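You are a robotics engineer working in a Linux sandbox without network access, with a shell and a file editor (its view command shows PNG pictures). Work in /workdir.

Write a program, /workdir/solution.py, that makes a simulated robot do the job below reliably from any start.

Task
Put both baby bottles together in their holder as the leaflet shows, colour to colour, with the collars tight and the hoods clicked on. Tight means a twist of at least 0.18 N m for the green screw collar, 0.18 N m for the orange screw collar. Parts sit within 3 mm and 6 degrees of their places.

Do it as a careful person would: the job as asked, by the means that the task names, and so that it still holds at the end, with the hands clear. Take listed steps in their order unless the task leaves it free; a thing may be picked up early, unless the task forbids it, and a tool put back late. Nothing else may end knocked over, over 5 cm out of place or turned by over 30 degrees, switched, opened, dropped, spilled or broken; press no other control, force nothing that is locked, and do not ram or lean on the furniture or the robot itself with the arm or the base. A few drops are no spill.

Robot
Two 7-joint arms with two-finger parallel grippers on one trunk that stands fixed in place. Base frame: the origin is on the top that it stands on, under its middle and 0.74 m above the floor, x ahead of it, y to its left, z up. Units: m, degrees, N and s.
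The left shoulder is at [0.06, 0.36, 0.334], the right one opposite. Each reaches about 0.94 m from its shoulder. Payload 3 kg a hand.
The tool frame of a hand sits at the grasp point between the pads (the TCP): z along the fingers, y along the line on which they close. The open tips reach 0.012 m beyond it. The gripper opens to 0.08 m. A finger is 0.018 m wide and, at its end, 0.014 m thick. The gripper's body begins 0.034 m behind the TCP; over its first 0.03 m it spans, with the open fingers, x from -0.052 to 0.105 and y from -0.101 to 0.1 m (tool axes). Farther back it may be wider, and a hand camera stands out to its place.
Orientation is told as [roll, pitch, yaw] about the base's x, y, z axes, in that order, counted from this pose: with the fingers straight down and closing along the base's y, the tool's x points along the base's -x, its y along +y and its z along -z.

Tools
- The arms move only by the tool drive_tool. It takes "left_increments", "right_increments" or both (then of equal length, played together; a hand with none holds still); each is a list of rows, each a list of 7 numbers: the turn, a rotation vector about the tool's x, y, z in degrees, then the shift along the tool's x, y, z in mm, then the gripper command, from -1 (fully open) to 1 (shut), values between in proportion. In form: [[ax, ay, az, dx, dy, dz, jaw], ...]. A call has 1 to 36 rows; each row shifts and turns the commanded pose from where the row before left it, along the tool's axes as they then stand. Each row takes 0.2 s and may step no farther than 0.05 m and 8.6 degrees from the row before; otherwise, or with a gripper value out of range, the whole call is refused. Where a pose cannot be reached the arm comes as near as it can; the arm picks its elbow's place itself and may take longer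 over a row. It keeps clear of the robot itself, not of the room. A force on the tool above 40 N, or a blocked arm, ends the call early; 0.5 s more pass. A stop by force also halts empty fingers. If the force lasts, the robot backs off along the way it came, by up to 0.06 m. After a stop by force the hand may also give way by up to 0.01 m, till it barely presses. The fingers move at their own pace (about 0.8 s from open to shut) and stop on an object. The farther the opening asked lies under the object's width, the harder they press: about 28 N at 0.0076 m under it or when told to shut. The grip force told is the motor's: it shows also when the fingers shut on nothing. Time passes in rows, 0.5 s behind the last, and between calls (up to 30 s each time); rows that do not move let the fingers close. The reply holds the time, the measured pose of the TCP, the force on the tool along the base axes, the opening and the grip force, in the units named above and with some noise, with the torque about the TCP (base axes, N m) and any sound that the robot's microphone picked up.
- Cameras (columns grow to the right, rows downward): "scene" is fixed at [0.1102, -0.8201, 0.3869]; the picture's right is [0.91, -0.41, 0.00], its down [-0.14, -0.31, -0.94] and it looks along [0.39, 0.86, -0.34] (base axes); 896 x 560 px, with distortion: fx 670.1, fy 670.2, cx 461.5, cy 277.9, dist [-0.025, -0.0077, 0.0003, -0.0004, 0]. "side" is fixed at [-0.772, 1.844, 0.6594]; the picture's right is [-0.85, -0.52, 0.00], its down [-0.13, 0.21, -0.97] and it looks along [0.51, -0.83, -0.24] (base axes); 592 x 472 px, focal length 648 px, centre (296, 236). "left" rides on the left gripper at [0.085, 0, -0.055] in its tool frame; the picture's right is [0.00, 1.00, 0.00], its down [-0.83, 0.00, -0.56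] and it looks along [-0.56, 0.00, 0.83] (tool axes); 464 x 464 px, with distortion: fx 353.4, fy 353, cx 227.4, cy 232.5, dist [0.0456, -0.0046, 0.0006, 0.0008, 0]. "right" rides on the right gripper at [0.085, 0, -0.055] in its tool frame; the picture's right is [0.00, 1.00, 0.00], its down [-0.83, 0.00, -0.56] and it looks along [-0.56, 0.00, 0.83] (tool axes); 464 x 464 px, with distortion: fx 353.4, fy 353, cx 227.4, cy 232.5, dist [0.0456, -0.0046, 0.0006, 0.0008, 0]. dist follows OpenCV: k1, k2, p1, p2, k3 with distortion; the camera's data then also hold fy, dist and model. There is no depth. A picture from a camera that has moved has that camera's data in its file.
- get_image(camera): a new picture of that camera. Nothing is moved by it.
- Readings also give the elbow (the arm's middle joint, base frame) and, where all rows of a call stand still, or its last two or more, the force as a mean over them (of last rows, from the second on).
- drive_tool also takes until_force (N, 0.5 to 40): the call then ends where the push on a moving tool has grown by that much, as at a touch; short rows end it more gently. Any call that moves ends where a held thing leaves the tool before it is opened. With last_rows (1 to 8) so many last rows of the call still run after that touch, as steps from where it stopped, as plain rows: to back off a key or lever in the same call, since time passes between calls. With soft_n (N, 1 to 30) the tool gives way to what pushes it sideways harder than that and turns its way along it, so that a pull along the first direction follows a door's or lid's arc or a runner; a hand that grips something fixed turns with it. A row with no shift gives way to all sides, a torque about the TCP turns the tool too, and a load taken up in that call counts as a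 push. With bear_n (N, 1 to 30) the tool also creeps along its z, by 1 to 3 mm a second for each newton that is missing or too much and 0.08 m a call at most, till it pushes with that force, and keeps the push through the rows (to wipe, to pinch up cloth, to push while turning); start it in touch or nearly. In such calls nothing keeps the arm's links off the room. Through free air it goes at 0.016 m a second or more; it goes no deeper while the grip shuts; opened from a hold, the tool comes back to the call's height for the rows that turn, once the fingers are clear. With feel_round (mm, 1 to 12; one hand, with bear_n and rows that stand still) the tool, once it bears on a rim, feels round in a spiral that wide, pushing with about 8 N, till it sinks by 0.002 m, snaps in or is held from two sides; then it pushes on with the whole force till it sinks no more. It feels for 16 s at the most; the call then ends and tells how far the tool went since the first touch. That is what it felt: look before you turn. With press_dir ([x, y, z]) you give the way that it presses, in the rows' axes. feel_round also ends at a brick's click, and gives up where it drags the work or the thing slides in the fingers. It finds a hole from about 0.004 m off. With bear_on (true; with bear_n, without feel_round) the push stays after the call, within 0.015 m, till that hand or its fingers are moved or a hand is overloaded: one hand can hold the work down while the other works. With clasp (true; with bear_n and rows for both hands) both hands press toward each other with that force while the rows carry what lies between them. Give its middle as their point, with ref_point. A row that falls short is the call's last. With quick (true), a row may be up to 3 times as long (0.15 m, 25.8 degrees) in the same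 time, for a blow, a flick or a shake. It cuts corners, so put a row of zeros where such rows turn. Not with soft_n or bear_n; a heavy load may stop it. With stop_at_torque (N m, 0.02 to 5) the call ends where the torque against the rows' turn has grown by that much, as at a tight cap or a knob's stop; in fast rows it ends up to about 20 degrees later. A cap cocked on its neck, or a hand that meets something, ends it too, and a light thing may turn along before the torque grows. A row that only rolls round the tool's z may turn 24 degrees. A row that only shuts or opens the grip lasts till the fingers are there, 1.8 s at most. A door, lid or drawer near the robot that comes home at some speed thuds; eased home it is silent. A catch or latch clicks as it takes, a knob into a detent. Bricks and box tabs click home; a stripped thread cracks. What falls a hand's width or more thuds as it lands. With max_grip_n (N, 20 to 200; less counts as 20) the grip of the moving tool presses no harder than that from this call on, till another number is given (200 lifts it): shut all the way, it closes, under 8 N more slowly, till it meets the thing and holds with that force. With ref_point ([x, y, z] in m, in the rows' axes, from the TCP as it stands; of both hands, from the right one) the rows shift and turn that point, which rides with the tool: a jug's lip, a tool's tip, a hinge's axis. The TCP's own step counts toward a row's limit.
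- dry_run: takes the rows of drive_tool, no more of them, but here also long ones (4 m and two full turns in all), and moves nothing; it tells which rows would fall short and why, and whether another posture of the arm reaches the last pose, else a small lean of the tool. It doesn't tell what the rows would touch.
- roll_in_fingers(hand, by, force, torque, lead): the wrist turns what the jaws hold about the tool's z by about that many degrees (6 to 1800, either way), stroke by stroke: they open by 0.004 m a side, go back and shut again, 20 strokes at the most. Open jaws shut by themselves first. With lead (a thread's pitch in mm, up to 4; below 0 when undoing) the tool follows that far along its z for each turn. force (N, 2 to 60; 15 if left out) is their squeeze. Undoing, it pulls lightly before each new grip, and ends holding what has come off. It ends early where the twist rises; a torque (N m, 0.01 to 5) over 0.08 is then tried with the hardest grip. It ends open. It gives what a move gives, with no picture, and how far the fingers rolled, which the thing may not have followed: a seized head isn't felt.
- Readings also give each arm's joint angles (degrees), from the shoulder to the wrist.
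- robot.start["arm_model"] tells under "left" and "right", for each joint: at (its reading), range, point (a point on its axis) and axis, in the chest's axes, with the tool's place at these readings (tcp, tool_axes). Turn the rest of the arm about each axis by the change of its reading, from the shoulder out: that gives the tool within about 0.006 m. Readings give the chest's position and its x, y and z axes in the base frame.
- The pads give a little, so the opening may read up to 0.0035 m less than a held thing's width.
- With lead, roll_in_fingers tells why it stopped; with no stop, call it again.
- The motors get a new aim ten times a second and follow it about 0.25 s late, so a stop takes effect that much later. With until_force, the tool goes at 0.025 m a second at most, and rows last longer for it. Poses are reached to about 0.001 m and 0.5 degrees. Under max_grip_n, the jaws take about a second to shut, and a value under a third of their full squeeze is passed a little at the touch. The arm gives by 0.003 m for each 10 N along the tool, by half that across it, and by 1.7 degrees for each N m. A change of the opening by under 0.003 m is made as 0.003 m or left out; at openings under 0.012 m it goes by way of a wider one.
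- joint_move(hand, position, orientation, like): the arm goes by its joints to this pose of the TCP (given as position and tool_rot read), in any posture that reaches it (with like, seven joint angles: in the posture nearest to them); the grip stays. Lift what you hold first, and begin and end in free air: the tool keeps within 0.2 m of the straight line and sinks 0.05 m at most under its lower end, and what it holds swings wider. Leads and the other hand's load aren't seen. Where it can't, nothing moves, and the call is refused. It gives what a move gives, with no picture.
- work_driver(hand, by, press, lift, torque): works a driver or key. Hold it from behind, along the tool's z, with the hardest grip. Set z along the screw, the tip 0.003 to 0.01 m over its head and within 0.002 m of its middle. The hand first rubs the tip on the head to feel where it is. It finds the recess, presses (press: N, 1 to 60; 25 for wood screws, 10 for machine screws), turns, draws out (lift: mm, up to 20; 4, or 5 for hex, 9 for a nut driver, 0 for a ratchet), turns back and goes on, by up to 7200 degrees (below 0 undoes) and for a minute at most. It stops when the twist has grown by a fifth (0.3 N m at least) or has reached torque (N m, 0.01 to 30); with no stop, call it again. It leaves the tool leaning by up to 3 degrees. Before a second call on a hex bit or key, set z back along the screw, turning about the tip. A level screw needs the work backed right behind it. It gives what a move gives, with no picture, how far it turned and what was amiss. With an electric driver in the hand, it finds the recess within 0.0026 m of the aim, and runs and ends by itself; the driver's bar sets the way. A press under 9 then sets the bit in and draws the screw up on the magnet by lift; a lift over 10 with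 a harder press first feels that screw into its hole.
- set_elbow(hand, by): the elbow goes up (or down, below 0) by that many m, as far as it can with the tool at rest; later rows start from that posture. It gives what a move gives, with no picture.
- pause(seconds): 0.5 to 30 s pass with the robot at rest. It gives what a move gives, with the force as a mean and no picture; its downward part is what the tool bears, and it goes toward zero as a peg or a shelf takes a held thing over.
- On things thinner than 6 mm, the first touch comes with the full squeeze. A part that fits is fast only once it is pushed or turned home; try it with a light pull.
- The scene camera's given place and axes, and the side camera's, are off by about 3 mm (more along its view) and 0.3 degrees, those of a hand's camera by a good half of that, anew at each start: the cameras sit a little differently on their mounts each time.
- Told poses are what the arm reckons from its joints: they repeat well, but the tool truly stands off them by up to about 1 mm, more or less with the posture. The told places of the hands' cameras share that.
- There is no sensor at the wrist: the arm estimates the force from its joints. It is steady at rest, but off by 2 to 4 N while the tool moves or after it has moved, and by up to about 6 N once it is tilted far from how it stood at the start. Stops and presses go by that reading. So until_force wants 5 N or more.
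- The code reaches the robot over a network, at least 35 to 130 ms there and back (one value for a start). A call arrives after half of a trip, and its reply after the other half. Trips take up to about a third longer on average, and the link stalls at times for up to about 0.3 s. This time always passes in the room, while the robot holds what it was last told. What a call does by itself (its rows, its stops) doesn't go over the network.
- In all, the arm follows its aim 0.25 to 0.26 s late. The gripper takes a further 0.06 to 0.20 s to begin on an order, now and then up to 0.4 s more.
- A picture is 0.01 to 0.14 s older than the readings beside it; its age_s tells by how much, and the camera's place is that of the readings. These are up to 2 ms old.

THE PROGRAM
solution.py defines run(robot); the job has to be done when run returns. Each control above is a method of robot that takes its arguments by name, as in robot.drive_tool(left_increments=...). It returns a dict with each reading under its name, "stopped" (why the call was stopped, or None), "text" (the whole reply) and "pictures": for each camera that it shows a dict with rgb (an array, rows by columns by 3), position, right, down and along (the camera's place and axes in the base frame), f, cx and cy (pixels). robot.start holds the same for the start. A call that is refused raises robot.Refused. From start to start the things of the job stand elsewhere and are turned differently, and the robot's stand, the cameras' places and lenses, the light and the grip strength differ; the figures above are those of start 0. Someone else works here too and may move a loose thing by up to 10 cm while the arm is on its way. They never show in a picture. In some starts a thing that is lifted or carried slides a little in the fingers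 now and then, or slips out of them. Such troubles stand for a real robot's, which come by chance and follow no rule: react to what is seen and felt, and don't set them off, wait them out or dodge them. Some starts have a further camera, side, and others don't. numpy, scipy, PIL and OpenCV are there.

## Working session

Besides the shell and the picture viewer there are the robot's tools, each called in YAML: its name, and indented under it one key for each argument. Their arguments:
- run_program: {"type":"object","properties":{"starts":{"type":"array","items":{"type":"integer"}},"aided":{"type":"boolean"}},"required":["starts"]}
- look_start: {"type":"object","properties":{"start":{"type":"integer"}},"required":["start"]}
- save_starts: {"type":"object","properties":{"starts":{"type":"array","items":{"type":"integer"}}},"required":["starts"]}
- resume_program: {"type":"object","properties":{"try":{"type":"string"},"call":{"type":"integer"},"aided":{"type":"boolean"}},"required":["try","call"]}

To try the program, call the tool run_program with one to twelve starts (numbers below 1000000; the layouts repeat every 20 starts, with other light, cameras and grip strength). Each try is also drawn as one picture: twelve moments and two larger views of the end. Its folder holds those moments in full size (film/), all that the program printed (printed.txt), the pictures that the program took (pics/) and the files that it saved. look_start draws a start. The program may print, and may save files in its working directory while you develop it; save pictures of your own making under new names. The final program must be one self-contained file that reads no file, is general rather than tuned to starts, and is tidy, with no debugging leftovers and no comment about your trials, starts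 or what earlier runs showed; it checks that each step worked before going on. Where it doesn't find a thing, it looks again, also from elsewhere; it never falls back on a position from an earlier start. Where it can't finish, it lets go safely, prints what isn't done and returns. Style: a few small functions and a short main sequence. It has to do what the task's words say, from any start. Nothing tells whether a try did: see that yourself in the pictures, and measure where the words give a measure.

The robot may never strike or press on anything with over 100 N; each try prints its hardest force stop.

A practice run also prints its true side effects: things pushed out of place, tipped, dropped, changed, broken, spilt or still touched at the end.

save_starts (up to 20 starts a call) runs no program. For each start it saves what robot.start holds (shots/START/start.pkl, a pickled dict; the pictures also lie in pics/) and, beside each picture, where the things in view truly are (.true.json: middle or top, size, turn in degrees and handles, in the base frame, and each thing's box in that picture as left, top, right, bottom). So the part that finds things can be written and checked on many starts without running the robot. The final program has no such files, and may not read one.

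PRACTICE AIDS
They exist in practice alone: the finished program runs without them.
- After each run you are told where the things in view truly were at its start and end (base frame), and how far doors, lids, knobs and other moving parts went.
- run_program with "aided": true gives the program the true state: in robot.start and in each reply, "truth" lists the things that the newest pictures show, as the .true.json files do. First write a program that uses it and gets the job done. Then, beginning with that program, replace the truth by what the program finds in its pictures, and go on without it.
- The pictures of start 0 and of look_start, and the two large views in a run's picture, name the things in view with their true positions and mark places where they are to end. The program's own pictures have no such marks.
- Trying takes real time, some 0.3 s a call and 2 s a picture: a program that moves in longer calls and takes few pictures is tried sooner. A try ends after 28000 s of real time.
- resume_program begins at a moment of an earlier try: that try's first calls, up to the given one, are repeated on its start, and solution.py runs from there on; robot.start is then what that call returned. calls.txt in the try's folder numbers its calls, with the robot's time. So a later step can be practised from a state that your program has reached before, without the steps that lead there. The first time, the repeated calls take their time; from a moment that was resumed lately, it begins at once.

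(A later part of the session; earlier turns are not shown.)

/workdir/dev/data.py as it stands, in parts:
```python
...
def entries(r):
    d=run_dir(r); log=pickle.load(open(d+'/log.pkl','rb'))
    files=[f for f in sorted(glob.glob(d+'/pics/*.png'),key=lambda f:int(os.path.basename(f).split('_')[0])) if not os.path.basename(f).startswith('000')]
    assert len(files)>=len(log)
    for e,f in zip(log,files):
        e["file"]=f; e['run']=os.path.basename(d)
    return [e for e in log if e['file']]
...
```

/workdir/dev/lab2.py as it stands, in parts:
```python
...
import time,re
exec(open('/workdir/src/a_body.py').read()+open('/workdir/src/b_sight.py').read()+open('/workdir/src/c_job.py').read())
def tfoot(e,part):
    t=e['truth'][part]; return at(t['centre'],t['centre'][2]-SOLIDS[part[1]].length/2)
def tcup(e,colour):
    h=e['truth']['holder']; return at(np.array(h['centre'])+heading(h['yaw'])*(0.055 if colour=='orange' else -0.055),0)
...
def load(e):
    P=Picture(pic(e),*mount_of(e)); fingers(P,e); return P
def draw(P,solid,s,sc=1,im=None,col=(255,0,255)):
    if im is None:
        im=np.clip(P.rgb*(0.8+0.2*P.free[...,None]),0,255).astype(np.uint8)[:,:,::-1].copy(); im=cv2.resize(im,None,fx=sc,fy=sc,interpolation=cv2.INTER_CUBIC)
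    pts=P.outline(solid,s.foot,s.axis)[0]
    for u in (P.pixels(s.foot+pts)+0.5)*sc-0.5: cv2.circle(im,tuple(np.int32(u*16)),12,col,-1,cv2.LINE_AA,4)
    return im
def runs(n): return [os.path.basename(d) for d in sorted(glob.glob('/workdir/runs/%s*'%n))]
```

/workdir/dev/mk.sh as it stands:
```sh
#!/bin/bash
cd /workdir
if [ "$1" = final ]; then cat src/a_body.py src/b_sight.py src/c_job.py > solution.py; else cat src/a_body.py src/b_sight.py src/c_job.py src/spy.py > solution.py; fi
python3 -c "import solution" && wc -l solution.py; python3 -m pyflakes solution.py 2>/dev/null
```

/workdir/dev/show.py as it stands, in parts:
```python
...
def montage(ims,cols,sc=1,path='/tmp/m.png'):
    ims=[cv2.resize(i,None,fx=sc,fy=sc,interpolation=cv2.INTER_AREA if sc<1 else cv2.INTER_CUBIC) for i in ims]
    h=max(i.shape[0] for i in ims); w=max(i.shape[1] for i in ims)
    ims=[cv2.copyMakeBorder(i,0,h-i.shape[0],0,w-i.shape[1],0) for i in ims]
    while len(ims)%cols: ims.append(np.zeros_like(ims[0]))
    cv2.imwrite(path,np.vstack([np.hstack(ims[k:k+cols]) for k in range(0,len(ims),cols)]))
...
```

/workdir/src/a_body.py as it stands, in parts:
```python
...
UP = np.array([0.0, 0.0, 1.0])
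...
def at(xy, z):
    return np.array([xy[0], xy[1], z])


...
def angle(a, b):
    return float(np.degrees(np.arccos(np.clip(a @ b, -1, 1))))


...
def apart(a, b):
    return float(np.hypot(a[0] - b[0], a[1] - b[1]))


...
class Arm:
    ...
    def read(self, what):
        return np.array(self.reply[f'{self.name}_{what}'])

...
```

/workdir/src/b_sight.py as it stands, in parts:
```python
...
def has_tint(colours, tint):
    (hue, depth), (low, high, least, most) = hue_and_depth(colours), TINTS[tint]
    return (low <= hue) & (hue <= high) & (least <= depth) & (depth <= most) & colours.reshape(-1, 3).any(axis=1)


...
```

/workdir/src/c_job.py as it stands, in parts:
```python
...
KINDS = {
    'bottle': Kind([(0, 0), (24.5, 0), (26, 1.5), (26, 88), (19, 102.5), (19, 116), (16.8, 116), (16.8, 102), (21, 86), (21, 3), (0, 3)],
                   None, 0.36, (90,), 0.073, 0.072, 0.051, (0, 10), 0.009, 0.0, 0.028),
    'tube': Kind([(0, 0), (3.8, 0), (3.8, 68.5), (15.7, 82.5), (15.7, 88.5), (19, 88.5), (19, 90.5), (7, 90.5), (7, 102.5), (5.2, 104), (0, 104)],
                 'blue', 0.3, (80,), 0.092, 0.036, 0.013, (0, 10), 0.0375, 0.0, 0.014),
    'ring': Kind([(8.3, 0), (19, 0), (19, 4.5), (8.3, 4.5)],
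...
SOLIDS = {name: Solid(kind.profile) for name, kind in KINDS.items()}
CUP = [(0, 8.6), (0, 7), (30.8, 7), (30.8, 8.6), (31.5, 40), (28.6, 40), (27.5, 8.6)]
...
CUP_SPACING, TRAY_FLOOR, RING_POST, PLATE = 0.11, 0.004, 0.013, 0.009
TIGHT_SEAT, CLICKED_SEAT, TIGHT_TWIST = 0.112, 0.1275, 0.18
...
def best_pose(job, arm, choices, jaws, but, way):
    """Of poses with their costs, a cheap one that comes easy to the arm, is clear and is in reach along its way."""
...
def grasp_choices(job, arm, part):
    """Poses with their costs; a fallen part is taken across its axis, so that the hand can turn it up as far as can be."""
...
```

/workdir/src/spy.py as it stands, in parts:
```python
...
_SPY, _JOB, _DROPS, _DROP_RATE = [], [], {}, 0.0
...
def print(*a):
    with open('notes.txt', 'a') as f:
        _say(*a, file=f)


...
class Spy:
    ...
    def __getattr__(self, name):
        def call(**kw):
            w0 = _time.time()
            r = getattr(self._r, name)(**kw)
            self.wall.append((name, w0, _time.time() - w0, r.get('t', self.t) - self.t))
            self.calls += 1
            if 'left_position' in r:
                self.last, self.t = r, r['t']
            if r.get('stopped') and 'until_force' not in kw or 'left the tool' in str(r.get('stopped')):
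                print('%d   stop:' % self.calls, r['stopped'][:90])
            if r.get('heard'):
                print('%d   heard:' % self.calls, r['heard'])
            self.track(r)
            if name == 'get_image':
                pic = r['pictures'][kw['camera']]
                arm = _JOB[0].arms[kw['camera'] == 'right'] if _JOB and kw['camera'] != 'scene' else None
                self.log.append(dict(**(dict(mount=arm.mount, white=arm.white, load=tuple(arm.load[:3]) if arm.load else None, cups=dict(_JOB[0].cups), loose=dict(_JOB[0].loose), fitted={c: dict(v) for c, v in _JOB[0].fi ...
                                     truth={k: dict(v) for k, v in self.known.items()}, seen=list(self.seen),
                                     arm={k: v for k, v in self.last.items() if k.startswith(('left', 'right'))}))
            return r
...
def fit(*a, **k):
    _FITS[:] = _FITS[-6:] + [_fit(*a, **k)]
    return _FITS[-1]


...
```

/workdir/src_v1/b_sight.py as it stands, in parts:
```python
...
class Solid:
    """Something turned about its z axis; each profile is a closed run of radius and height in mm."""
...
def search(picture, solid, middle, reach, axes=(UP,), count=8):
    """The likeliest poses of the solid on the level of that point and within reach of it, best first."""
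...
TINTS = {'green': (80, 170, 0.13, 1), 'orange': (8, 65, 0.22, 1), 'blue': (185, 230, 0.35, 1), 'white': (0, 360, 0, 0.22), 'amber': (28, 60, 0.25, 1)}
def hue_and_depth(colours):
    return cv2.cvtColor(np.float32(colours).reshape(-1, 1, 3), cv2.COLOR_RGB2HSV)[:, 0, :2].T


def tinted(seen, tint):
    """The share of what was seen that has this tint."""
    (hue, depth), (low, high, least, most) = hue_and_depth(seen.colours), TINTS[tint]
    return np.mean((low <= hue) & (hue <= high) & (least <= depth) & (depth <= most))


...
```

run_program:
  starts: [22]
  aided: true

```text
start 22: the program crashed; ended at 70 s after 38 calls; force stops 0; side effects: none; picture: runs/027_start22/film.png
truly, at the start (base frame, m): twin bottle holder middle [0.231, 0.037, 0.019], turned -54.0 degrees; green baby bottle middle [0.36, 0.409, 0.062], turned -89.0 degrees; blue vent tube middle [0.362, 0.324, 0.056], turned -89.0 degrees; white vent ring middle [0.363, 0.239, 0.015], turned -89.0 degrees; baby bottle teat middle [0.248, 0.237, 0.023], turned -89.0 degrees; orange baby bottle middle [0.374, -0.405, 0.062], turned -90.0 degrees; blue vent tube middle [0.374, -0.32, 0.056], turned -90.0 degrees; white vent ring middle [0.375, -0.235, 0.015], turned -90.0 degrees; baby bottle teat middle [0.26, -0.234, 0.023], turned -90.0 degrees; green screw collar middle [0.247, 0.322, 0.017], turned -89.0 degrees; green teat hood middle [0.245, 0.407, 0.029], turned -89.0 degrees; orange screw collar middle [0.259, -0.319, 0.017], turned -90.0 degrees; orange teat hood middle [0.259, -0.404, 0.029], turned -90.0 degrees; teal t-shirt middle [0.563, -0.411, 0.032], its own corners (two of the hem, then the upper outer ends) [[0.484, -0.415, 0.001], [0.556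, -0.407, 0.001], [0.612, -0.509, 0.001], [0.508, -0.334, 0.001]], the middle of its top edge [0.647, -0.433, 0.005], 21% lying open; baby bottle leaflet middle [0.577, -0.005, 0.133], turned -90.0 degrees; first bottle tray middle [0.302, 0.323, 0.022], turned -89.0 degrees
truly, at the end (base frame, m): twin bottle holder middle [0.231, 0.037, 0.019], turned -54.0 degrees; green baby bottle middle [0.36, 0.409, 0.062], turned -89.0 degrees; blue vent tube middle [0.362, 0.324, 0.056], turned -89.0 degrees; white vent ring middle [0.363, 0.239, 0.015], turned -89.0 degrees; baby bottle teat middle [0.248, 0.237, 0.023], turned -89.0 degrees; orange baby bottle middle [0.374, -0.405, 0.062], turned -90.0 degrees; blue vent tube middle [0.374, -0.32, 0.056], turned -90.0 degrees; white vent ring middle [0.375, -0.235, 0.015], turned -90.0 degrees; baby bottle teat middle [0.26, -0.234, 0.023], turned -90.0 degrees; green screw collar middle [0.247, 0.322, 0.017], turned -89.0 degrees; green teat hood middle [0.245, 0.407, 0.029], turned -89.0 degrees; orange screw collar middle [0.259, -0.319, 0.017], turned -90.0 degrees; orange teat hood middle [0.259, -0.404, 0.029], turned -90.0 degrees; second bottle tray middle [0.314, -0.319, 0.022], turned -90.0 degrees; first bottle tray middle [0.302, 0.323, 0.022], turned -89.0 degrees; teal t-shirt middle [0.563, -0.411, 0.032], its own corners (two of the hem, then the upper outer ends) [[0.484, -0.415, 0.001], [0.556, -0.407, 0.001], [0.612, -0.509, 0.001], [0.508, -0.334, 0.001]], the middle of its top edge [0.647, -0.433, 0.005], 21% lying open
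tep(job, arm, *arguments)
  File "solution.py", line 1209, in outer
    r = inner(*a, **k)
  File "solution.py", line 910, in put_on
    fetch(job, arm, part)
    ~~~~~^^^^^^^^^^^^^^^^
  File "solution.py", line 1209, in outer
    r = inner(*a, **k)
  File "solution.py", line 789, in fetch
    pose = best_pose(job, arm, grasp_choices(job, arm, part), (kind.width, kind.opening), [part, colour * (top > 0.125)],
                                                                                                 ~~~~~~~^~~~~~~~~~~~~~~
TypeError: can't multiply sequence by non-int of type 'numpy.bool'

Traceback (most recent call last):
  File "solution.py", line 1324, in run
    spy.close()
    ~~~~~~~~~^^
  File "solution.py", line 1174, in close
    _pickle.dump(self.log, open('log.pkl', 'wb'))
    ~~~~~~~~~~~~^^^^^^^^^^^^^^^^^^^^^^^^^^^^^^^^^
_pickle.PicklingError: Can't pickle <class '<run_path>.Sighting'>: import of module '<run_path>' failed
```

```bash
cd /workdir && python3 - <<'E'
s=open('src/c_job.py').read()
s=s.replace("""    pose = best_pose(job, arm, grasp_choices(job, arm, part), (kind.width, kind.opening), [part, colour * (top > 0.125)],
""","""    but = [part, colour] if top > 0.125 else [part]
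    pose = best_pose(job, arm, grasp_choices(job, arm, part), (kind.width, kind.opening), but,
""")
open('src/c_job.py','w').write(s)
s=open('src/spy.py').read()
s=s.replace("loose=dict(_JOB[0].loose)","loose={k: v and tuple(v[:3]) for k, v in _JOB[0].loose.items()}, strayed=set(_JOB[0].strayed), trays=dict(_JOB[0].trays)")
open('src/spy.py','w').write(s)
E
dev/mk.sh; cat dev/lab2.py
```

```text
1326 solution.py
from show import *
import time,re
exec(open('/workdir/src/a_body.py').read()+open('/workdir/src/b_sight.py').read()+open('/workdir/src/c_job.py').read())
def tfoot(e,part):
    t=e['truth'][part]; return at(t['centre'],t['centre'][2]-SOLIDS[part[1]].length/2)
def tcup(e,colour):
    h=e['truth']['holder']; return at(np.array(h['centre'])+heading(h['yaw'])*(0.055 if colour=='orange' else -0.055),0)
def fingers(P,e):
    p,A=tool(e); half=e['arm'][e['camera']+'_width']/2; P.tool=p
    for s in (1,-1):
        P.cover(p+(np.vstack([block((-0.01,0.01),(half-0.001,half+0.016),(-0.013,0.0),1),block((-0.012,0.012),(half-0.001,half+0.03),(0.01,0.034),1)])*[1,s,1])@A.T)
_M={}
def mount_of(e):
    if 'mount' in e: return e['mount'],e['white']
    key=e['run'],e['camera']; f='/tmp/mount_%s_%s.pkl'%key
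    if key not in _M:
        if not os.path.exists(f):
            es=[x for x in entries(e['run']) if x['camera']==e['camera']][:4]
            Ps=[Picture(pic(x)) for x in es]
            for P,x in zip(Ps,es): fingers(P,x)
            cups=[tcup(es[0],c) for c in COLOURS]
            plate=np.vstack([cup+around(0.04,np.arange(24)*np.pi/12,PLATE) for cup in cups]); col=sample(Ps[0].rgb,Ps[0].pixels(plate)[None])[0]
            w=np.median(col[col.min(axis=1)>=np.median(col.min(axis=1))],axis=0)
            pickle.dump((calibrate(Ps,Solid(CUP),cups)[0],w/w.mean()),open(f,'wb'))
        _M[key]=pickle.load(open(f,'rb'))
    return _M[key]
def load(e):
    P=Picture(pic(e),*mount_of(e)); fingers(P,e); return P
def draw(P,solid,s,sc=1,im=None,col=(255,0,255)):
    if im is None:
        im=np.clip(P.rgb*(0.8+0.2*P.free[...,None]),0,255).astype(np.uint8)[:,:,::-1].copy(); im=cv2.resize(im,None,fx=sc,fy=sc,interpolation=cv2.INTER_CUBIC)
    pts=P.outline(solid,s.foot,s.axis)[0]
    for u in (P.pixels(s.foot+pts)+0.5)*sc-0.5: cv2.circle(im,tuple(np.int32(u*16)),12,col,-1,cv2.LINE_AA,4)
    return im
def runs(n): return [os.path.basename(d) for d in sorted(glob.glob('/workdir/runs/%s*'%n))]
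```

run_program:
  starts: [22]
  aided: true

```text
start 22: the program ran to its end; ended at 522 s after 302 calls; force stops 0; side effects: none; picture: runs/028_start22/film.png
truly, at the start (base frame, m): twin bottle holder middle [0.231, 0.037, 0.019], turned -54.0 degrees; green baby bottle middle [0.36, 0.409, 0.062], turned -89.0 degrees; blue vent tube middle [0.362, 0.324, 0.056], turned -89.0 degrees; white vent ring middle [0.363, 0.239, 0.015], turned -89.0 degrees; baby bottle teat middle [0.248, 0.237, 0.023], turned -89.0 degrees; orange baby bottle middle [0.374, -0.405, 0.062], turned -90.0 degrees; blue vent tube middle [0.374, -0.32, 0.056], turned -90.0 degrees; white vent ring middle [0.375, -0.235, 0.015], turned -90.0 degrees; baby bottle teat middle [0.26, -0.234, 0.023], turned -90.0 degrees; green screw collar middle [0.247, 0.322, 0.017], turned -89.0 degrees; green teat hood middle [0.245, 0.407, 0.029], turned -89.0 degrees; orange screw collar middle [0.259, -0.319, 0.017], turned -90.0 degrees; orange teat hood middle [0.259, -0.404, 0.029], turned -90.0 degrees; teal t-shirt middle [0.563, -0.411, 0.032], its own corners (two of the hem, then the upper outer ends) [[0.484, -0.415, 0.001], [0.556, -0.407, 0.001], [0.612, -0.509, 0.001], [0.508, -0.334, 0.001]], the middle of its top edge [0.647, -0.433, 0.005], 21% lying open; baby bottle leaflet middle [0.577, -0.005, 0.133], turned -90.0 degrees; first bottle tray middle [0.302, 0.323, 0.022], turned -89.0 degrees
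truly, at the end (base frame, m): twin bottle holder middle [0.23, 0.037, 0.019], turned -55.0 degrees; green baby bottle middle [0.197, 0.083, 0.067], turned 178.0 degrees; blue vent tube middle [0.197, 0.082, 0.089], turned -146.0 degrees; white vent ring middle [0.197, 0.082, 0.13], turned -111.0 degrees; baby bottle teat middle [0.196, 0.082, 0.151], turned 160.0 degrees; orange baby bottle middle [0.262, -0.01, 0.067], turned 9.0 degrees; blue vent tube middle [0.263, -0.01, 0.089], turned -37.0 degrees; white vent ring middle [0.263, -0.011, 0.13], turned -73.0 degrees; baby bottle teat middle [0.26, -0.234, 0.023], turned -90.0 degrees; green screw collar middle [0.247, 0.322, 0.017], turned -89.0 degrees; green teat hood middle [0.245, 0.407, 0.029], turned -89.0 degrees; orange screw collar middle [0.259, -0.319, 0.017], turned -90.0 degrees; orange teat hood middle [0.259, -0.404, 0.029], turned -90.0 degrees; first bottle tray middle [0.302, 0.323, 0.022], turned -89.0 degrees; second bottle tray middle [0.314, -0.319, 0.022], turned -90.0 degrees; teal t-shirt middle [0.563, -0.411, 0.032], its own corners (two of the hem, then the upper outer ends) [[0.484, -0.415, 0.001], [0.556, -0.407, 0.001], [0.612, -0.509, 0.001], [0.508, -0.334, 0.001]], the middle of its top edge [0.647, -0.433, 0.005], 21% lying open
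w ('fetch', ('orange', 'teat')) the part was not where it had been
298 t513 !! Setback in follow ('fetch', ('orange', 'teat')) the part was not where it had been
Stopped: the part was not where it had been. Not done: put on orange teat; put on green collar; put on orange collar; tighten green collar; tighten orange collar; put on green hood; put on orange hood; click green hood; click orange hood
```

```bash
cd /workdir && cut -c1-200 runs/028_start22/notes.txt | tail -50
```

```text
116 t177 fetched ('orange', 'tube') w 0.0129 hang [  0.3   0.  104.1] yaw 7 lean 0 upright at 0 True
120 t182  load ('orange', 'tube') slid [-1.  -0.2 -0.8] tilt 1.2 score 0.52 err [-1.2 -1.6 -0.9]
120 t182  stack orange score 0.48 err [-0.2 -0.3]
131 t197 seated ('orange', 'tube') dz 0.2 tilt 0.0 off 0.7 score 0.63 tint 0.96 err [-0.1 -1.8  0.7] true tilt 0
141 t212 fetched ('green', 'ring') w 0.0366 hang [-0.1 -0.   8.9] yaw -42 lean 0 upright at 0 True
144 t216  load ('green', 'ring') slid [ 0.4 -0.   0.2] tilt 0.1 score 0.59 err [ 0.2 -0.5 -0.7]
144 t216  stack green score 0.64 err [ 0.2 -0.3]
153 t225 seated ('green', 'ring') dz -0.2 tilt 0.3 off 0.3 score 0.73 tint 0.97 err [ 0.3 -0.1  0.4] true tilt 0
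163 t239 fetched ('orange', 'ring') w 0.0366 hang [-0.5  0.   9.3] yaw 42 lean 0 upright at 0 True
166 t244  load ('orange', 'ring') slid [ 0.5 -0.3  0.2] tilt 0.3 score 0.67 err [-0.5 -0.9 -0.1]
166 t244  stack orange score 0.66 err [ 0.1 -0.6]
173 t251 seated ('orange', 'ring') dz 0.1 tilt 0.1 off 0.3 score 0.76 tint 0.93 err [-0.3 -0.9  0.6] true tilt 0
176   moved ('green', 'teat') [0.248, 0.237, 0.023] -> [0.311, 0.235, 0.023] tilt 0 hand at 0.067
178   moved ('green', 'teat') [0.312, 0.235, 0.023] -> [0.316, 0.235, 0.023] tilt 0 hand at 0.092
180 t262 found again ('green', 'teat') [0.3168 0.2355 0.0299] tilt 10 to 13 score 0.58 err [0.8 0.5 6.9] true tilt 0
180 t262 !! Setback in follow ('fetch', ('green', 'teat')) the part was not where it had been
184 t275 !! Setback in follow ('fetch', ('green', 'teat')) the part was not where it had been
188 t282  follow [0.3166 0.236  0.023 ] tilt 0 to 0 score 0.68 err [0.6 1.  0. ] true tilt 0
190 t286  follow [0.3166 0.2359 0.023 ] tilt 0 to 0 score 0.66 err [0.6 0.9 0. ] true tilt 0
192 t288  follow [0.3168 0.236  0.023 ] tilt 0 to 0 score 0.59 err [0.8 1.  0. ] true tilt 0
194 t292 fetched ('green', 'teat') w 0.0189 hang [-9.9  0.  17.8] yaw 34 lean 30 upright at 30 True
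198 t298  load ('green', 'teat') slid [ 0. -0.  0.] tilt 4.1 score 0.23 err [ 0.3 -0.4 -0.8]
198 t298  stack green score 0.80 err [ 0.7 -0.7]
207 t307 seated ('green', 'teat') dz -0.9 tilt 1.3 off 1.2 score 0.48 tint 0.66 err [ 0.5 -1.1  0.1] true tilt 0
213 t316 !! Setback in follow ('fetch', ('orange', 'teat')) the part was not where it had been
220 t324 found again ('orange', 'teat') [ 0.2613 -0.231   0.0273] tilt 15 to 60 score 0.54 err [1.3 3.  4.3] true tilt 0
220 t324 !! Setback in follow ('fetch', ('orange', 'teat')) the part was not where it had been
227 t342 found again ('orange', 'teat') [ 0.2609 -0.2313  0.0273] tilt 15 to 60 score 0.55 err [0.9 2.7 4.3] true tilt 0
227 t342 !! Setback in follow ('fetch', ('orange', 'teat')) the part was not where it had been
234 t361 found again ('orange', 'teat') [ 0.2612 -0.2311  0.0273] tilt 15 to 60 score 0.55 err [1.2 2.9 4.3] true tilt 0
234 t361 !! Setback in follow ('fetch', ('orange', 'teat')) the part was not where it had been
241 t379 found again ('orange', 'teat') [ 0.2613 -0.2311  0.0273] tilt 15 to 60 score 0.56 err [1.3 2.9 4.3] true tilt 0
241 t379 !! Setback in follow ('fetch', ('orange', 'teat')) the part was not where it had been
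248 t398 found again ('orange', 'teat') [ 0.2612 -0.2312  0.0273] tilt 15 to 60 score 0.53 err [1.2 2.8 4.3] true tilt 0
248 t398 !! Setback in follow ('fetch', ('orange', 'teat')) the part was not where it had been
255 t418 found again ('orange', 'teat') [ 0.2615 -0.2312  0.0273] tilt 15 to 60 score 0.55 err [1.5 2.8 4.3] true tilt 0
255 t418 !! Setback in follow ('fetch', ('orange', 'teat')) the part was not where it had been
262 t437 found again ('orange', 'teat') [ 0.2613 -0.2312  0.0273] tilt 15 to 60 score 0.53 err [1.3 2.8 4.3] true tilt 0
262 t437 !! Setback in follow ('fetch', ('orange', 'teat')) the part was not where it had been
269 t456 found again ('orange', 'teat') [ 0.2614 -0.2313  0.0273] tilt 15 to 60 score 0.53 err [1.4 2.7 4.3] true tilt 0
269 t456 !! Setback in follow ('fetch', ('orange', 'teat')) the part was not where it had been
276 t476 found again ('orange', 'teat') [ 0.2612 -0.2313  0.0273] tilt 15 to 60 score 0.55 err [1.2 2.7 4.3] true tilt 0
276 t476 !! Setback in follow ('fetch', ('orange', 'teat')) the part was not where it had been
280 t490 !! Setback in follow ('fetch', ('orange', 'teat')) the part was not where it had been
288 t499 !! Setback in follow ('fetch', ('orange', 'teat')) the part was not where it had been
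294 t506 !! Setback in follow ('fetch', ('orange', 'teat')) the part was not where it had been
298 t513 !! Setback in follow ('fetch', ('orange', 'teat')) the part was not where it had been
Stopped: the part was not where it had been. Not done: put on orange teat; put on green collar; put on orange collar; tighten green collar; tighten orange collar; put on green hood; put on orange hood
END green [('bottle', 2, 0.0, 0), ('tube', 1, 0.0, 0), ('ring', 1, 0.3, 0), ('teat', 2, 0.0, 0), ('collar', 245, -107.5, 0), ('hood', 328, -122.8, 0)]
END orange [('bottle', 2, 0.0, 0), ('tube', 2, 0.0, 0), ('ring', 3, 0.3, 0), ('teat', 226, -128.0, 0), ('collar', 311, -107.5, 0), ('hood', 396, -122.8, 0)]
```

```bash
cd /workdir/dev && cat show.py && cat > t1.py <<'E'
from lab2 import *
es=[e for e in entries('028_start22') if 208<=e['call']<=228]
ims=[]
for e in es:
    P=load(e); part=('orange','teat'); f=tfoot(e,part)
    s=fit(P,SOLIDS['teat'],f,(0.002,0.002,0))
    print(e['call'],e['label'],np.round(s.foot-f,4),round(s.score,2),tinted(s,'amber'), np.round(hue_and_depth(np.median(s.colours,axis=0)),2).ravel(), e['loose'].get(part))
    ims.append(draw(P,SOLIDS['teat'],s))
montage(ims)
E
python3 t1.py
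```

```text
from data import *
def montage(ims,cols,sc=1,path='/tmp/m.png'):
    ims=[cv2.resize(i,None,fx=sc,fy=sc,interpolation=cv2.INTER_AREA if sc<1 else cv2.INTER_CUBIC) for i in ims]
    h=max(i.shape[0] for i in ims); w=max(i.shape[1] for i in ims)
    ims=[cv2.copyMakeBorder(i,0,h-i.shape[0],0,w-i.shape[1],0) for i in ims]
    while len(ims)%cols: ims.append(np.zeros_like(ims[0]))
    cv2.imwrite(path,np.vstack([np.hstack(ims[k:k+cols]) for k in range(0,len(ims),cols)]))
def flip(im,text=''):
    im=im[::-1,::-1].copy(); cv2.putText(im,text,(3,20),0,0.7,(0,0,255),2); return im
211 ('fetch', ('orange', 'teat')) [-0.0001 -0.0011  0.    ] 0.63 0.5172413793103449 [45.65  0.25] (array([ 0.25983301, -0.23508809,  0.004     ]), array([0., 0., 1.]), 0.5557208417873449)
213 ('fetch', ('orange', 'teat')) [ 0.0001 -0.001   0.    ] 0.63 0.5 [45.51  0.28] (array([ 0.25987886, -0.23514736,  0.004     ]), array([0., 0., 1.]), 0.6272653108684294)
217 ('fetch', ('orange', 'teat')) [-0.0001 -0.0012  0.    ] 0.63 0.4224137931034483 [55.6  0.2] (array([ 0.25987886, -0.23514736,  0.004     ]), array([0., 0., 1.]), 0.6272653108684294)
220 ('find_part', ('orange', 'teat')) [-0.0006 -0.001   0.    ] 0.5 0.512396694214876 [46.32  0.29] None
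224 ('fetch', ('orange', 'teat')) [-0.0001 -0.001   0.    ] 0.63 0.46153846153846156 [45.3   0.23] (array([ 0.25882639, -0.23526663,  0.00891756]), array([0.12940952, 0.22414387, 0.96592583]), 0.5429582087521821)
227 ('find_part', ('orange', 'teat')) [-0.0008 -0.0012  0.    ] 0.52 0.512396694214876 [47.87  0.29] NoneTraceback (most recent call last):
  File "/workdir/dev/t1.py", line 9, in <module>
    montage(ims)
    ~~~~~~~^^^^^
TypeError: montage() missing 1 required positional argument: 'cols'
```

```bash
cd /workdir && grep -n "TINTS" -A3 src_v1/b_sight.py | head -20; cd dev; cat data.py; ls ../runs | tr '\n' ' '; sed -i 's/montage(ims)/montage(ims,3)/' t1.py; python3 t1.py >/dev/null
```

```text
162:TINTS = {'green': (80, 170, 0.13, 1), 'orange': (8, 65, 0.22, 1), 'blue': (185, 230, 0.35, 1), 'white': (0, 360, 0, 0.22), 'amber': (28, 60, 0.25, 1)}
163-
164-
165-def hue_and_depth(colours):
--
171:    (hue, depth), (low, high, least, most) = hue_and_depth(seen.colours), TINTS[tint]
172-    return np.mean((low <= hue) & (hue <= high) & (least <= depth) & (depth <= most))
173-
174-
import pickle,glob,sys,cv2,numpy as np,os
sys.path.insert(0,'/workdir/src')
from scipy.spatial.transform import Rotation
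def run_dir(r): return sorted(glob.glob(f'/workdir/runs/{r}*'))[-1]
def entries(r):
    d=run_dir(r); log=pickle.load(open(d+'/log.pkl','rb'))
    files=[f for f in sorted(glob.glob(d+'/pics/*.png'),key=lambda f:int(os.path.basename(f).split('_')[0])) if not os.path.basename(f).startswith('000')]
    assert len(files)>=len(log)
    for e,f in zip(log,files):
        e["file"]=f; e['run']=os.path.basename(d)
    return [e for e in log if e['file']]
def pic(e):
    p=dict(e['pic']); p['rgb']=cv2.imread(e['file'])[:,:,::-1].copy(); return p
def tool(e,hand=None):
    hand=hand or e['camera']
    return np.array(e['arm'][hand+'_position']),Rotation.from_euler('xyz',e['arm'][hand+'_tool_rot'],degrees=True).as_matrix()@np.diag([-1.,1,-1])
002_start0 003_start0 004_start0 005_start0 006_start0 007_start0 008_start0 009_start0 010_start0 011_start0 012_start0 013_start0 014_start0 015_start0 016_start0 017_start0 018_start0 019_start0 020_start1 021_start2 021_start3 021_start4 021_start5 022_start0 022_start10 022_start11 022_start12 022_start2 022_start4 022_start6 022_start7 022_start8 022_start9 023_start13 023_start14 024_start13 024_start14 025_start13 025_start14 025_start15 025_start16 025_start17 025_start18 025_start19 026_start19 026_start20 026_start21 026_start22 026_start23 026_start24 026_start25 026_start26 026_start27 026_start28 026_start29 026_start30 027_start22 028_start22 
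```

View /tmp/m.png

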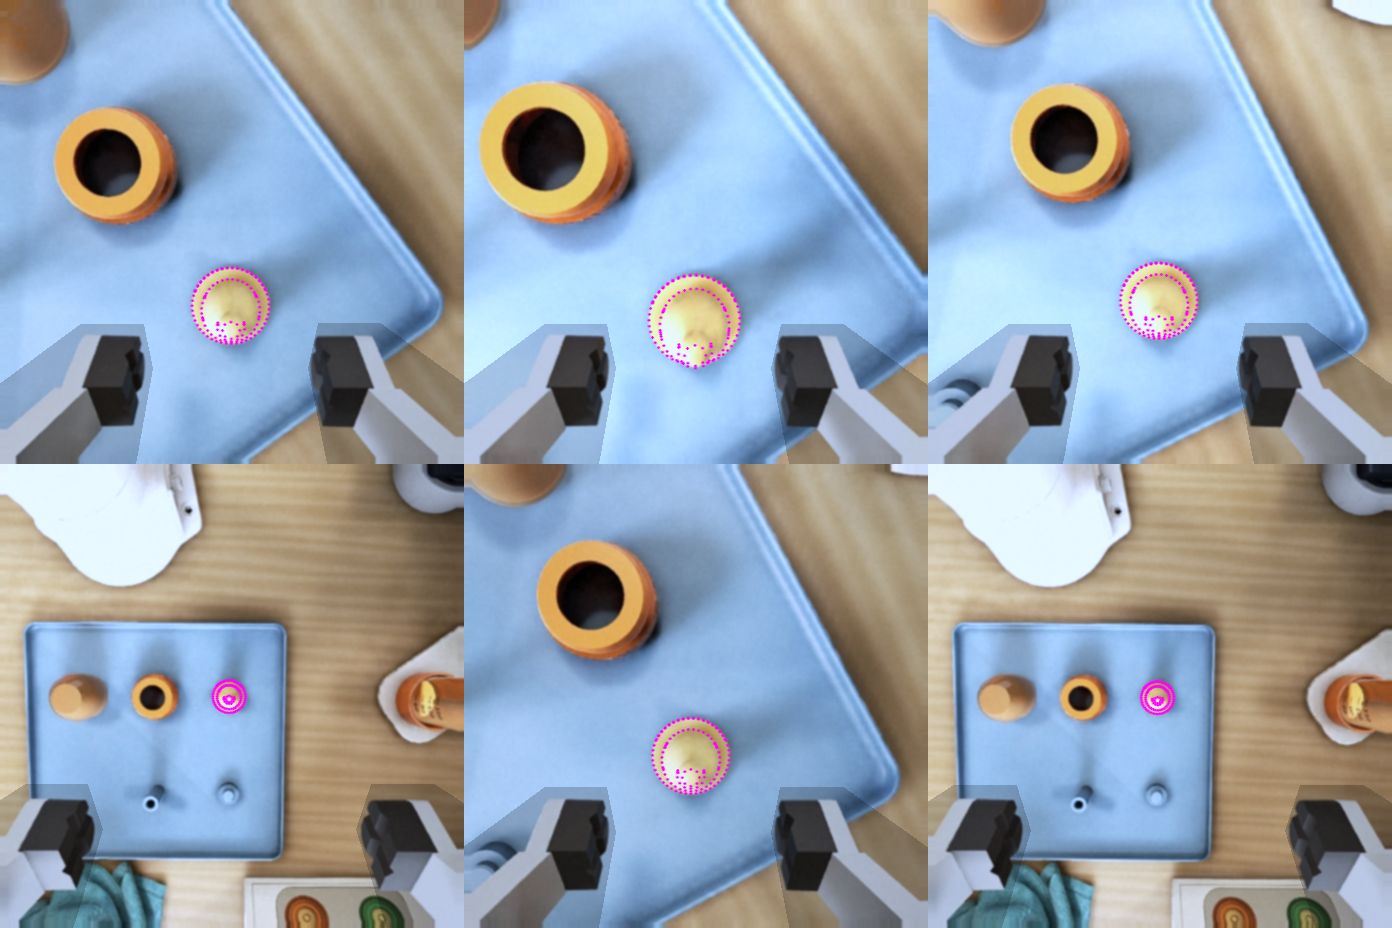

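```bash
cd /workdir/dev && cat > tint1.py <<'E'
from lab2 import *
out=[]
for r in runs('022')+runs('025')+runs('026')+runs('028')+runs('021'):
    try: es=entries(r)
    except Exception as x: print(r,x); continue
    for e in es:
        if not e['label'] or e['camera']=='scene': continue
        lab,part=e['label']
        if lab=='find_set': parts=[(('green' if e['camera']=='left' else 'orange'),n) for n in KINDS]
        elif lab in('fetch','see_seated'): parts=[part]
        else: continue
        try: P=load(e)
        except Exception as x: continue
        for part in parts:
            if part not in e['truth'] or e['truth'][part]['tilt']>2: continue
            f=tfoot(e,part)
            s=fit(P,SOLIDS[part[1]],f,(0.0015,0.0015,0))
            if s.score>0.2: out.append((r,e['call'],lab,part,s.score,s.colours))
pickle.dump(out,open('/tmp/tints.pkl','wb'))
print(len(out))
E
time python3 tint1.py
```

```text
Traceback (most recent call last):
  File "/workdir/dev/tint1.py", line 8, in <module>
    lab,part=e['label']
    ^^^^^^^^
ValueError: not enough values to unpack (expected 2, got 1)

real	0m0.678s
user	0m0.586s
sys	0m0.079s
```

```bash
cd /workdir/dev && sed -i "s/lab,part=e\['label'\]/lab,part=(tuple(e['label'])+(None,))[:2]/; s/for r in runs('022')+/for r in /; s/+runs('021')//" tint1.py && time python3 tint1.py && cat > tint2.py <<'E'
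from lab2 import *
out=pickle.load(open('/tmp/tints.pkl','rb'))
import collections
G=collections.defaultdict(list)
for r,c,lab,part,sc,col in out:
    t=KINDS[part[1]].tint or part[0]
    h,d=hue_and_depth(col)
    G[part[1],t,lab].append((has_tint(col,t).mean(),sc,np.percentile(h,25),np.percentile(h,75),np.percentile(d,25),np.percentile(d,75),r,c))
for k in sorted(G):
    a=np.array([x[:6] for x in G[k]]); w=G[k][a[:,0].argmin()]
    print(k,len(a),'share min %.2f p10 %.2f | score min %.2f p10 %.2f| h25 min %.0f h75 max %.0f d25 min %.2f d75 max %.2f'%(a[:,0].min(),np.percentile(a[:,0],10),a[:,1].min(),np.percentile(a[:,1],10),a[:,2].min(),a[:,3].max(),a[:,4].min(),a[:,5].max()),w[6:])
E
python3 tint2.py
```

```text
1175
('bottle', 'green', 'fetch') 63 share min 0.62 p10 0.66 | score min 0.41 p10 0.49| h25 min 107 h75 max 182 d25 min 0.28 d75 max 0.49 ('026_start22', 41)
('bottle', 'green', 'find_set') 23 share min 0.64 p10 0.66 | score min 0.42 p10 0.46| h25 min 108 h75 max 181 d25 min 0.20 d75 max 0.45 ('026_start22', 17)
('bottle', 'green', 'see_seated') 20 share min 0.77 p10 0.80 | score min 0.42 p10 0.44| h25 min 82 h75 max 131 d25 min 0.19 d75 max 0.45 ('026_start20', 69)
('bottle', 'orange', 'fetch') 60 share min 0.55 p10 0.67 | score min 0.42 p10 0.48| h25 min 17 h75 max 224 d25 min 0.15 d75 max 0.68 ('026_start22', 64)
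('bottle', 'orange', 'find_set') 24 share min 0.47 p10 0.54 | score min 0.51 p10 0.52| h25 min 16 h75 max 263 d25 min 0.11 d75 max 0.59 ('026_start22', 34)
('bottle', 'orange', 'see_seated') 19 share min 0.95 p10 0.98 | score min 0.41 p10 0.43| h25 min 20 h75 max 28 d25 min 0.38 d75 max 0.72 ('026_start20', 92)
('collar', 'green', 'fetch') 49 share min 0.92 p10 0.93 | score min 0.48 p10 0.53| h25 min 115 h75 max 143 d25 min 0.31 d75 max 0.52 ('025_start17', 216)
('collar', 'green', 'find_set') 23 share min 0.92 p10 0.93 | score min 0.54 p10 0.56| h25 min 119 h75 max 151 d25 min 0.16 d75 max 0.47 ('028_start22', 17)
('collar', 'green', 'see_seated') 28 share min 0.73 p10 0.73 | score min 0.45 p10 0.48| h25 min 73 h75 max 127 d25 min 0.29 d75 max 0.59 ('025_start13', 310)
('collar', 'orange', 'fetch') 43 share min 0.91 p10 0.93 | score min 0.45 p10 0.55| h25 min 18 h75 max 44 d25 min 0.51 d75 max 0.84 ('026_start26', 244)
('collar', 'orange', 'find_set') 24 share min 0.86 p10 0.89 | score min 0.64 p10 0.65| h25 min 19 h75 max 38 d25 min 0.39 d75 max 0.69 ('025_start19', 34)
('collar', 'orange', 'see_seated') 26 share min 0.95 p10 0.99 | score min 0.42 p10 0.44| h25 min 19 h75 max 36 d25 min 0.44 d75 max 0.89 ('025_start16', 393)
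('hood', 'green', 'fetch') 40 share min 0.62 p10 0.64 | score min 0.41 p10 0.49| h25 min 117 h75 max 188 d25 min 0.25 d75 max 0.38 ('025_start17', 378)
('hood', 'green', 'find_set') 23 share min 0.52 p10 0.60 | score min 0.55 p10 0.58| h25 min 118 h75 max 186 d25 min 0.16 d75 max 0.36 ('025_start14', 20)
('hood', 'green', 'see_seated') 23 share min 0.58 p10 0.63 | score min 0.51 p10 0.55| h25 min 64 h75 max 128 d25 min 0.24 d75 max 0.40 ('025_start13', 398)
('hood', 'orange', 'fetch') 36 share min 0.62 p10 0.63 | score min 0.44 p10 0.49| h25 min 22 h75 max 212 d25 min 0.13 d75 max 0.58 ('026_start19', 406)
('hood', 'orange', 'find_set') 24 share min 0.50 p10 0.56 | score min 0.61 p10 0.63| h25 min 23 h75 max 219 d25 min 0.07 d75 max 0.58 ('026_start22', 34)
('hood', 'orange', 'see_seated') 22 share min 0.86 p10 0.89 | score min 0.40 p10 0.48| h25 min 24 h75 max 38 d25 min 0.35 d75 max 0.62 ('026_start19', 425)
('ring', 'white', 'fetch') 114 share min 0.66 p10 0.97 | score min 0.50 p10 0.58| h25 min 29 h75 max 311 d25 min 0.01 d75 max 0.23 ('026_start20', 153)
('ring', 'white', 'find_set') 46 share min 0.86 p10 1.00 | score min 0.72 p10 0.75| h25 min 31 h75 max 269 d25 min 0.01 d75 max 0.21 ('028_start22', 34)
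('ring', 'white', 'see_seated') 40 share min 0.93 p10 0.93 | score min 0.50 p10 0.62| h25 min 33 h75 max 266 d25 min 0.01 d75 max 0.19 ('025_start15', 176)
('teat', 'amber', 'fetch') 123 share min 0.36 p10 0.50 | score min 0.52 p10 0.57| h25 min 34 h75 max 110 d25 min 0.11 d75 max 0.59 ('028_start22', 288)
('teat', 'amber', 'find_set') 47 share min 0.22 p10 0.51 | score min 0.51 p10 0.53| h25 min 37 h75 max 87 d25 min 0.08 d75 max 0.50 ('028_start22', 34)
('teat', 'amber', 'see_seated') 33 share min 0.64 p10 0.83 | score min 0.38 p10 0.39| h25 min 36 h75 max 71 d25 min 0.20 d75 max 0.56 ('025_start16', 217)
('tube', 'blue', 'fetch') 117 share min 0.75 p10 0.82 | score min 0.28 p10 0.37| h25 min 203 h75 max 214 d25 min 0.35 d75 max 0.68 ('025_start15', 111)
('tube', 'blue', 'find_set') 47 share min 0.30 p10 0.69 | score min 0.33 p10 0.35| h25 min 201 h75 max 212 d25 min 0.27 d75 max 0.63 ('025_start18', 17)
('tube', 'blue', 'see_seated') 38 share min 0.30 p10 0.46 | score min 0.38 p10 0.41| h25 min 25 h75 max 211 d25 min 0.33 d75 max 0.67 ('026_start24', 130)
real	1m31.189s
user	1m20.084s
sys	0m4.171s
```

```bash
cd /workdir/dev && cat > fp1.py <<'E'
from lab2 import *
TINTS['amber']=(25,75,0.12,1); TINTS['blue']=(185,230,0.28,1); TINTS['orange']=(8,65,0.18,1); TINTS['green']=(70,175,0.12,1); TINTS['white']=(0,360,0,0.25)
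import collections
T=collections.defaultdict(list);F=collections.defaultdict(list)
for r in runs('025')+runs('026')+runs('028'):
    try: es=entries(r)
    except Exception as x: continue
    for e in es:
        if not e['label'] or e['label'][0]!='find_set': continue
        P=load(e); side=1 if e['camera']=='left' else -1; colour='green' if side>0 else 'orange'
        for n in KINDS:
            if (colour,n) not in e['truth']: continue
            f=tfoot(e,(colour,n)); t=KINDS[n].tint or colour
            got=False
            for s in search(P,SOLIDS[n],np.array([0.37,side*0.35,RING_POST if n=='ring' else TRAY_FLOOR]),0.22):
                if apart(s.foot,f)<0.008:
                    if not got: T[n].append((s.score,tinted(s,t),r,e['call'])); got=True
                elif apart(s.foot,f)>0.03:
                    near=min([(apart(s.foot,tfoot(e,k)),k[1]) for k in e['truth'] if isinstance(k,tuple)])
                    F[n].append((round(s.score,2),round(float(tinted(s,t)),2),near[1] if near[0]<0.03 else np.round(s.foot[:2],2).tolist(),r,e['call']))
            if not got: print('missed',r,e['call'],n)
pickle.dump((T,F),open('/tmp/fp1.pkl','wb'))
for n in KINDS:
    a=np.array([x[:2] for x in T[n]]); print(n,KINDS[n].sure,'true score min %.2f tint min %.2f'%tuple(a.min(0)))
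    print('   free',sorted([x for x in F[n] if x[1]>0.25 and not isinstance(x[2],str)],key=lambda x:-x[0])[:4])
    print('   on parts',sorted([x[:3] for x in F[n] if x[1]>0.25 and isinstance(x[2],str)],key=lambda x:-x[0])[:4])
E
time python3 fp1.py
```

```text
missed 026_start28 20 bottle
missed 026_start30 37 ring
bottle 0.36 true score min 0.42 tint min 0.50
   free [(0.3, 0.66, [0.4, 0.14], '026_start26', 17), (0.27, 0.47, [0.26, -0.28], '025_start18', 37), (0.27, 0.47, [0.26, -0.28], '025_start18', 37), (0.26, 0.82, [0.46, -0.5], '026_start27', 34)]
   on parts [(0.46, 0.68, 'collar'), (0.46, 0.67, 'collar'), (0.46, 0.68, 'collar'), (0.42, 0.49, 'collar')]
tube 0.3 true score min 0.33 tint min 0.59
   free [(0.37, 0.64, [0.59, -0.33], '026_start24', 34), (0.32, 0.74, [0.36, 0.32], '026_start20', 17), (0.29, 0.5, [0.41, 0.26], '025_start16', 17), (0.29, 0.58, [0.58, -0.33], '025_start17', 34)]
   on parts [(0.51, 0.6, 'collar'), (0.51, 0.61, 'collar'), (0.51, 0.6, 'collar'), (0.51, 0.61, 'collar')]
ring 0.48 true score min 0.72 tint min 0.92
   free [(0.38, 0.31, [0.47, -0.34], '026_start30', 37), (0.38, 0.31, [0.47, -0.34], '026_start30', 37), (0.37, 0.45, [0.43, -0.42], '028_start22', 37), (0.37, 0.45, [0.43, -0.42], '028_start22', 37)]
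   on parts [(0.72, 0.28, 'teat'), (0.71, 0.36, 'teat'), (0.71, 0.33, 'teat'), (0.71, 0.39, 'teat')]
teat 0.4 true score min 0.51 tint min 0.61
   free [(0.65, 0.47, [0.57, -0.18], '025_start13', 34), (0.45, 0.53, [0.57, -0.23], '026_start29', 34), (0.36, 0.52, [0.58, -0.52], '028_start22', 34), (0.33, 0.48, [0.58, -0.52], '026_start22', 34)]
   on parts [(0.45, 0.48, 'collar'), (0.45, 0.48, 'collar'), (0.45, 0.47, 'collar'), (0.45, 0.47, 'collar')]
collar 0.46 true score min 0.54 tint min 0.86
   free [(0.38, 0.93, [0.44, -0.45], '026_start23', 34), (0.38, 0.93, [0.44, -0.45], '026_start23', 34), (0.38, 0.93, [0.44, -0.45], '026_start23', 34), (0.38, 0.74, [0.57, -0.22], '026_start29', 34)]
   on parts [(0.44, 0.83, 'hood'), (0.41, 0.78, 'hood'), (0.41, 0.78, 'hood'), (0.41, 0.7, 'hood')]
hood 0.46 true score min 0.55 tint min 0.54
   free [(0.45, 0.29, [0.25, 0.1], '026_start29', 17), (0.44, 0.34, [0.38, 0.09], '025_start14', 17), (0.41, 0.98, [0.47, 0.52], '026_start28', 20), (0.4, 0.75, [0.45, -0.35], '026_start30', 37)]
   on parts [(0.55, 0.58, 'collar'), (0.55, 0.58, 'collar'), (0.52, 0.56, 'collar'), (0.52, 0.56, 'collar')]
real	4m7.120s
user	3m48.761s
sys	0m4.145s
```

```bash
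cd /workdir/dev && cat > fp2.py <<'E'
from lab2 import *
TINTS['amber']=(25,75,0.12,1); TINTS['blue']=(185,230,0.28,1); TINTS['orange']=(8,65,0.18,1); TINTS['green']=(70,175,0.12,1); TINTS['white']=(0,360,0,0.25)
import collections
R=collections.defaultdict(list); N=list(KINDS)
def test(P,e,colour,fitted,name):
    seat=fitted[name]
    profiles=[np.array(CUP)]+[np.add(KINDS[n].profile,(0,z*1000)) for n,z in fitted.items()]
    solid=Solid(*(p-(0,seat*1000) for p in profiles[-2:]),shown=1)
    below=fit(P,Solid(*profiles),tcup(e,colour),(0.002,0.002,0)).foot
    s=fit(P,solid,at(below,seat),(0.0012,0.0012,0.003),tilt=2.5,pull=0.004)
    return s.score,tinted(s,KINDS[name].tint or colour),abs(s.foot[2]-seat)*1000,angle(s.axis,UP),apart(s.foot,below)*1000
for r in runs('025')+runs('026')+runs('028'):
    try: es=entries(r)
    except Exception as x: continue
    for e in es:
        if not e['label'] or e['label'][0]!='see_seated': continue
        colour,name=e['label'][1]; P=load(e); k=N.index(name)
        z=tfoot(e,(colour,name))[2]
        if abs(z-KINDS[name].seat)>0.01: continue
        fitted={n:KINDS[n].seat for n in N[:k+1]}
        tight=name=='hood' or name=='collar' and z<0.115
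        if tight: fitted['collar']=TIGHT_SEAT
        R[name,'tight' if tight else '','there'].append(test(P,e,colour,fitted,name))
        if name=='collar':
            R[name,'tight' if tight else '','other seat'].append(test(P,e,colour,{**fitted,'collar':KINDS['collar'].seat if tight else TIGHT_SEAT},name))
        if k<5 and (name!='collar' or tight):
            fitted[N[k+1]]=KINDS[N[k+1]].seat
            R[N[k+1],'','missing'].append(test(P,e,colour,fitted,N[k+1]))
for k in sorted(R):
    a=np.array(R[k]); print(k,len(a),' | '.join('%s %.2f %.2f %.2f'%(n,*np.percentile(a[:,i],[0,50,100])) for i,n in enumerate(['score','tint','dz','tilt','off'])))
E
time python3 fp2.py
```

```text
('bottle', '', 'there') 39 score 0.48 0.53 0.62 | tint 0.87 0.99 1.00 | dz 0.00 0.56 1.39 | tilt 0.05 0.32 0.63 | off 0.05 0.37 1.10
('collar', '', 'missing') 37 score 0.09 0.17 0.31 | tint 0.23 0.48 0.98 | dz 0.07 2.93 7.40 | tilt 0.25 1.37 4.63 | off 0.21 1.35 3.11
('collar', '', 'other seat') 28 score 0.50 0.58 0.64 | tint 0.89 1.00 1.00 | dz 5.21 6.89 7.95 | tilt 0.13 0.85 4.38 | off 0.13 0.77 1.93
('collar', '', 'there') 28 score 0.49 0.57 0.64 | tint 0.86 1.00 1.00 | dz 0.02 0.52 1.98 | tilt 0.11 1.12 2.67 | off 0.04 0.28 0.83
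('collar', 'tight', 'other seat') 26 score 0.47 0.54 0.62 | tint 0.84 0.96 1.00 | dz 6.29 7.03 8.06 | tilt 0.06 0.32 0.61 | off 0.06 0.70 2.02
('collar', 'tight', 'there') 26 score 0.49 0.57 0.64 | tint 0.90 1.00 1.00 | dz 0.00 0.17 0.77 | tilt 0.09 0.27 0.72 | off 0.04 0.17 0.50
('hood', '', 'missing') 26 score 0.08 0.16 0.26 | tint 0.26 0.48 1.00 | dz 0.30 2.52 7.76 | tilt 0.20 2.63 5.92 | off 1.26 1.99 3.51
('hood', 'tight', 'there') 45 score 0.45 0.59 0.68 | tint 0.65 0.89 1.00 | dz 0.05 0.63 1.99 | tilt 0.03 0.29 2.08 | off 0.01 0.30 3.30
('ring', '', 'missing') 38 score 0.48 0.60 0.66 | tint 0.00 0.03 0.34 | dz 3.75 4.89 7.02 | tilt 0.37 2.82 3.72 | off 0.07 0.75 3.20
('ring', '', 'there') 40 score 0.62 0.76 0.80 | tint 0.90 1.00 1.00 | dz 0.01 0.34 1.61 | tilt 0.01 0.28 5.57 | off 0.04 0.54 2.91
('teat', '', 'missing') 40 score 0.25 0.30 0.42 | tint 0.03 0.32 0.49 | dz 1.20 3.30 7.68 | tilt 0.11 2.69 6.32 | off 0.22 1.25 2.91
('teat', '', 'there') 37 score 0.31 0.48 0.58 | tint 0.79 1.00 1.00 | dz 0.01 0.95 3.39 | tilt 0.16 0.96 4.14 | off 0.13 0.61 2.86
('tube', '', 'missing') 39 score 0.22 0.31 0.37 | tint 0.00 0.00 0.01 | dz 1.80 2.81 5.29 | tilt 0.35 1.08 6.05 | off 0.46 1.61 5.79
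('tube', '', 'there') 38 score 0.54 0.60 0.69 | tint 0.77 0.97 1.00 | dz 0.01 0.27 1.47 | tilt 0.20 0.90 1.47 | off 0.26 1.11 2.13
real	1m29.863s
user	1m20.450s
sys	0m5.401s
```

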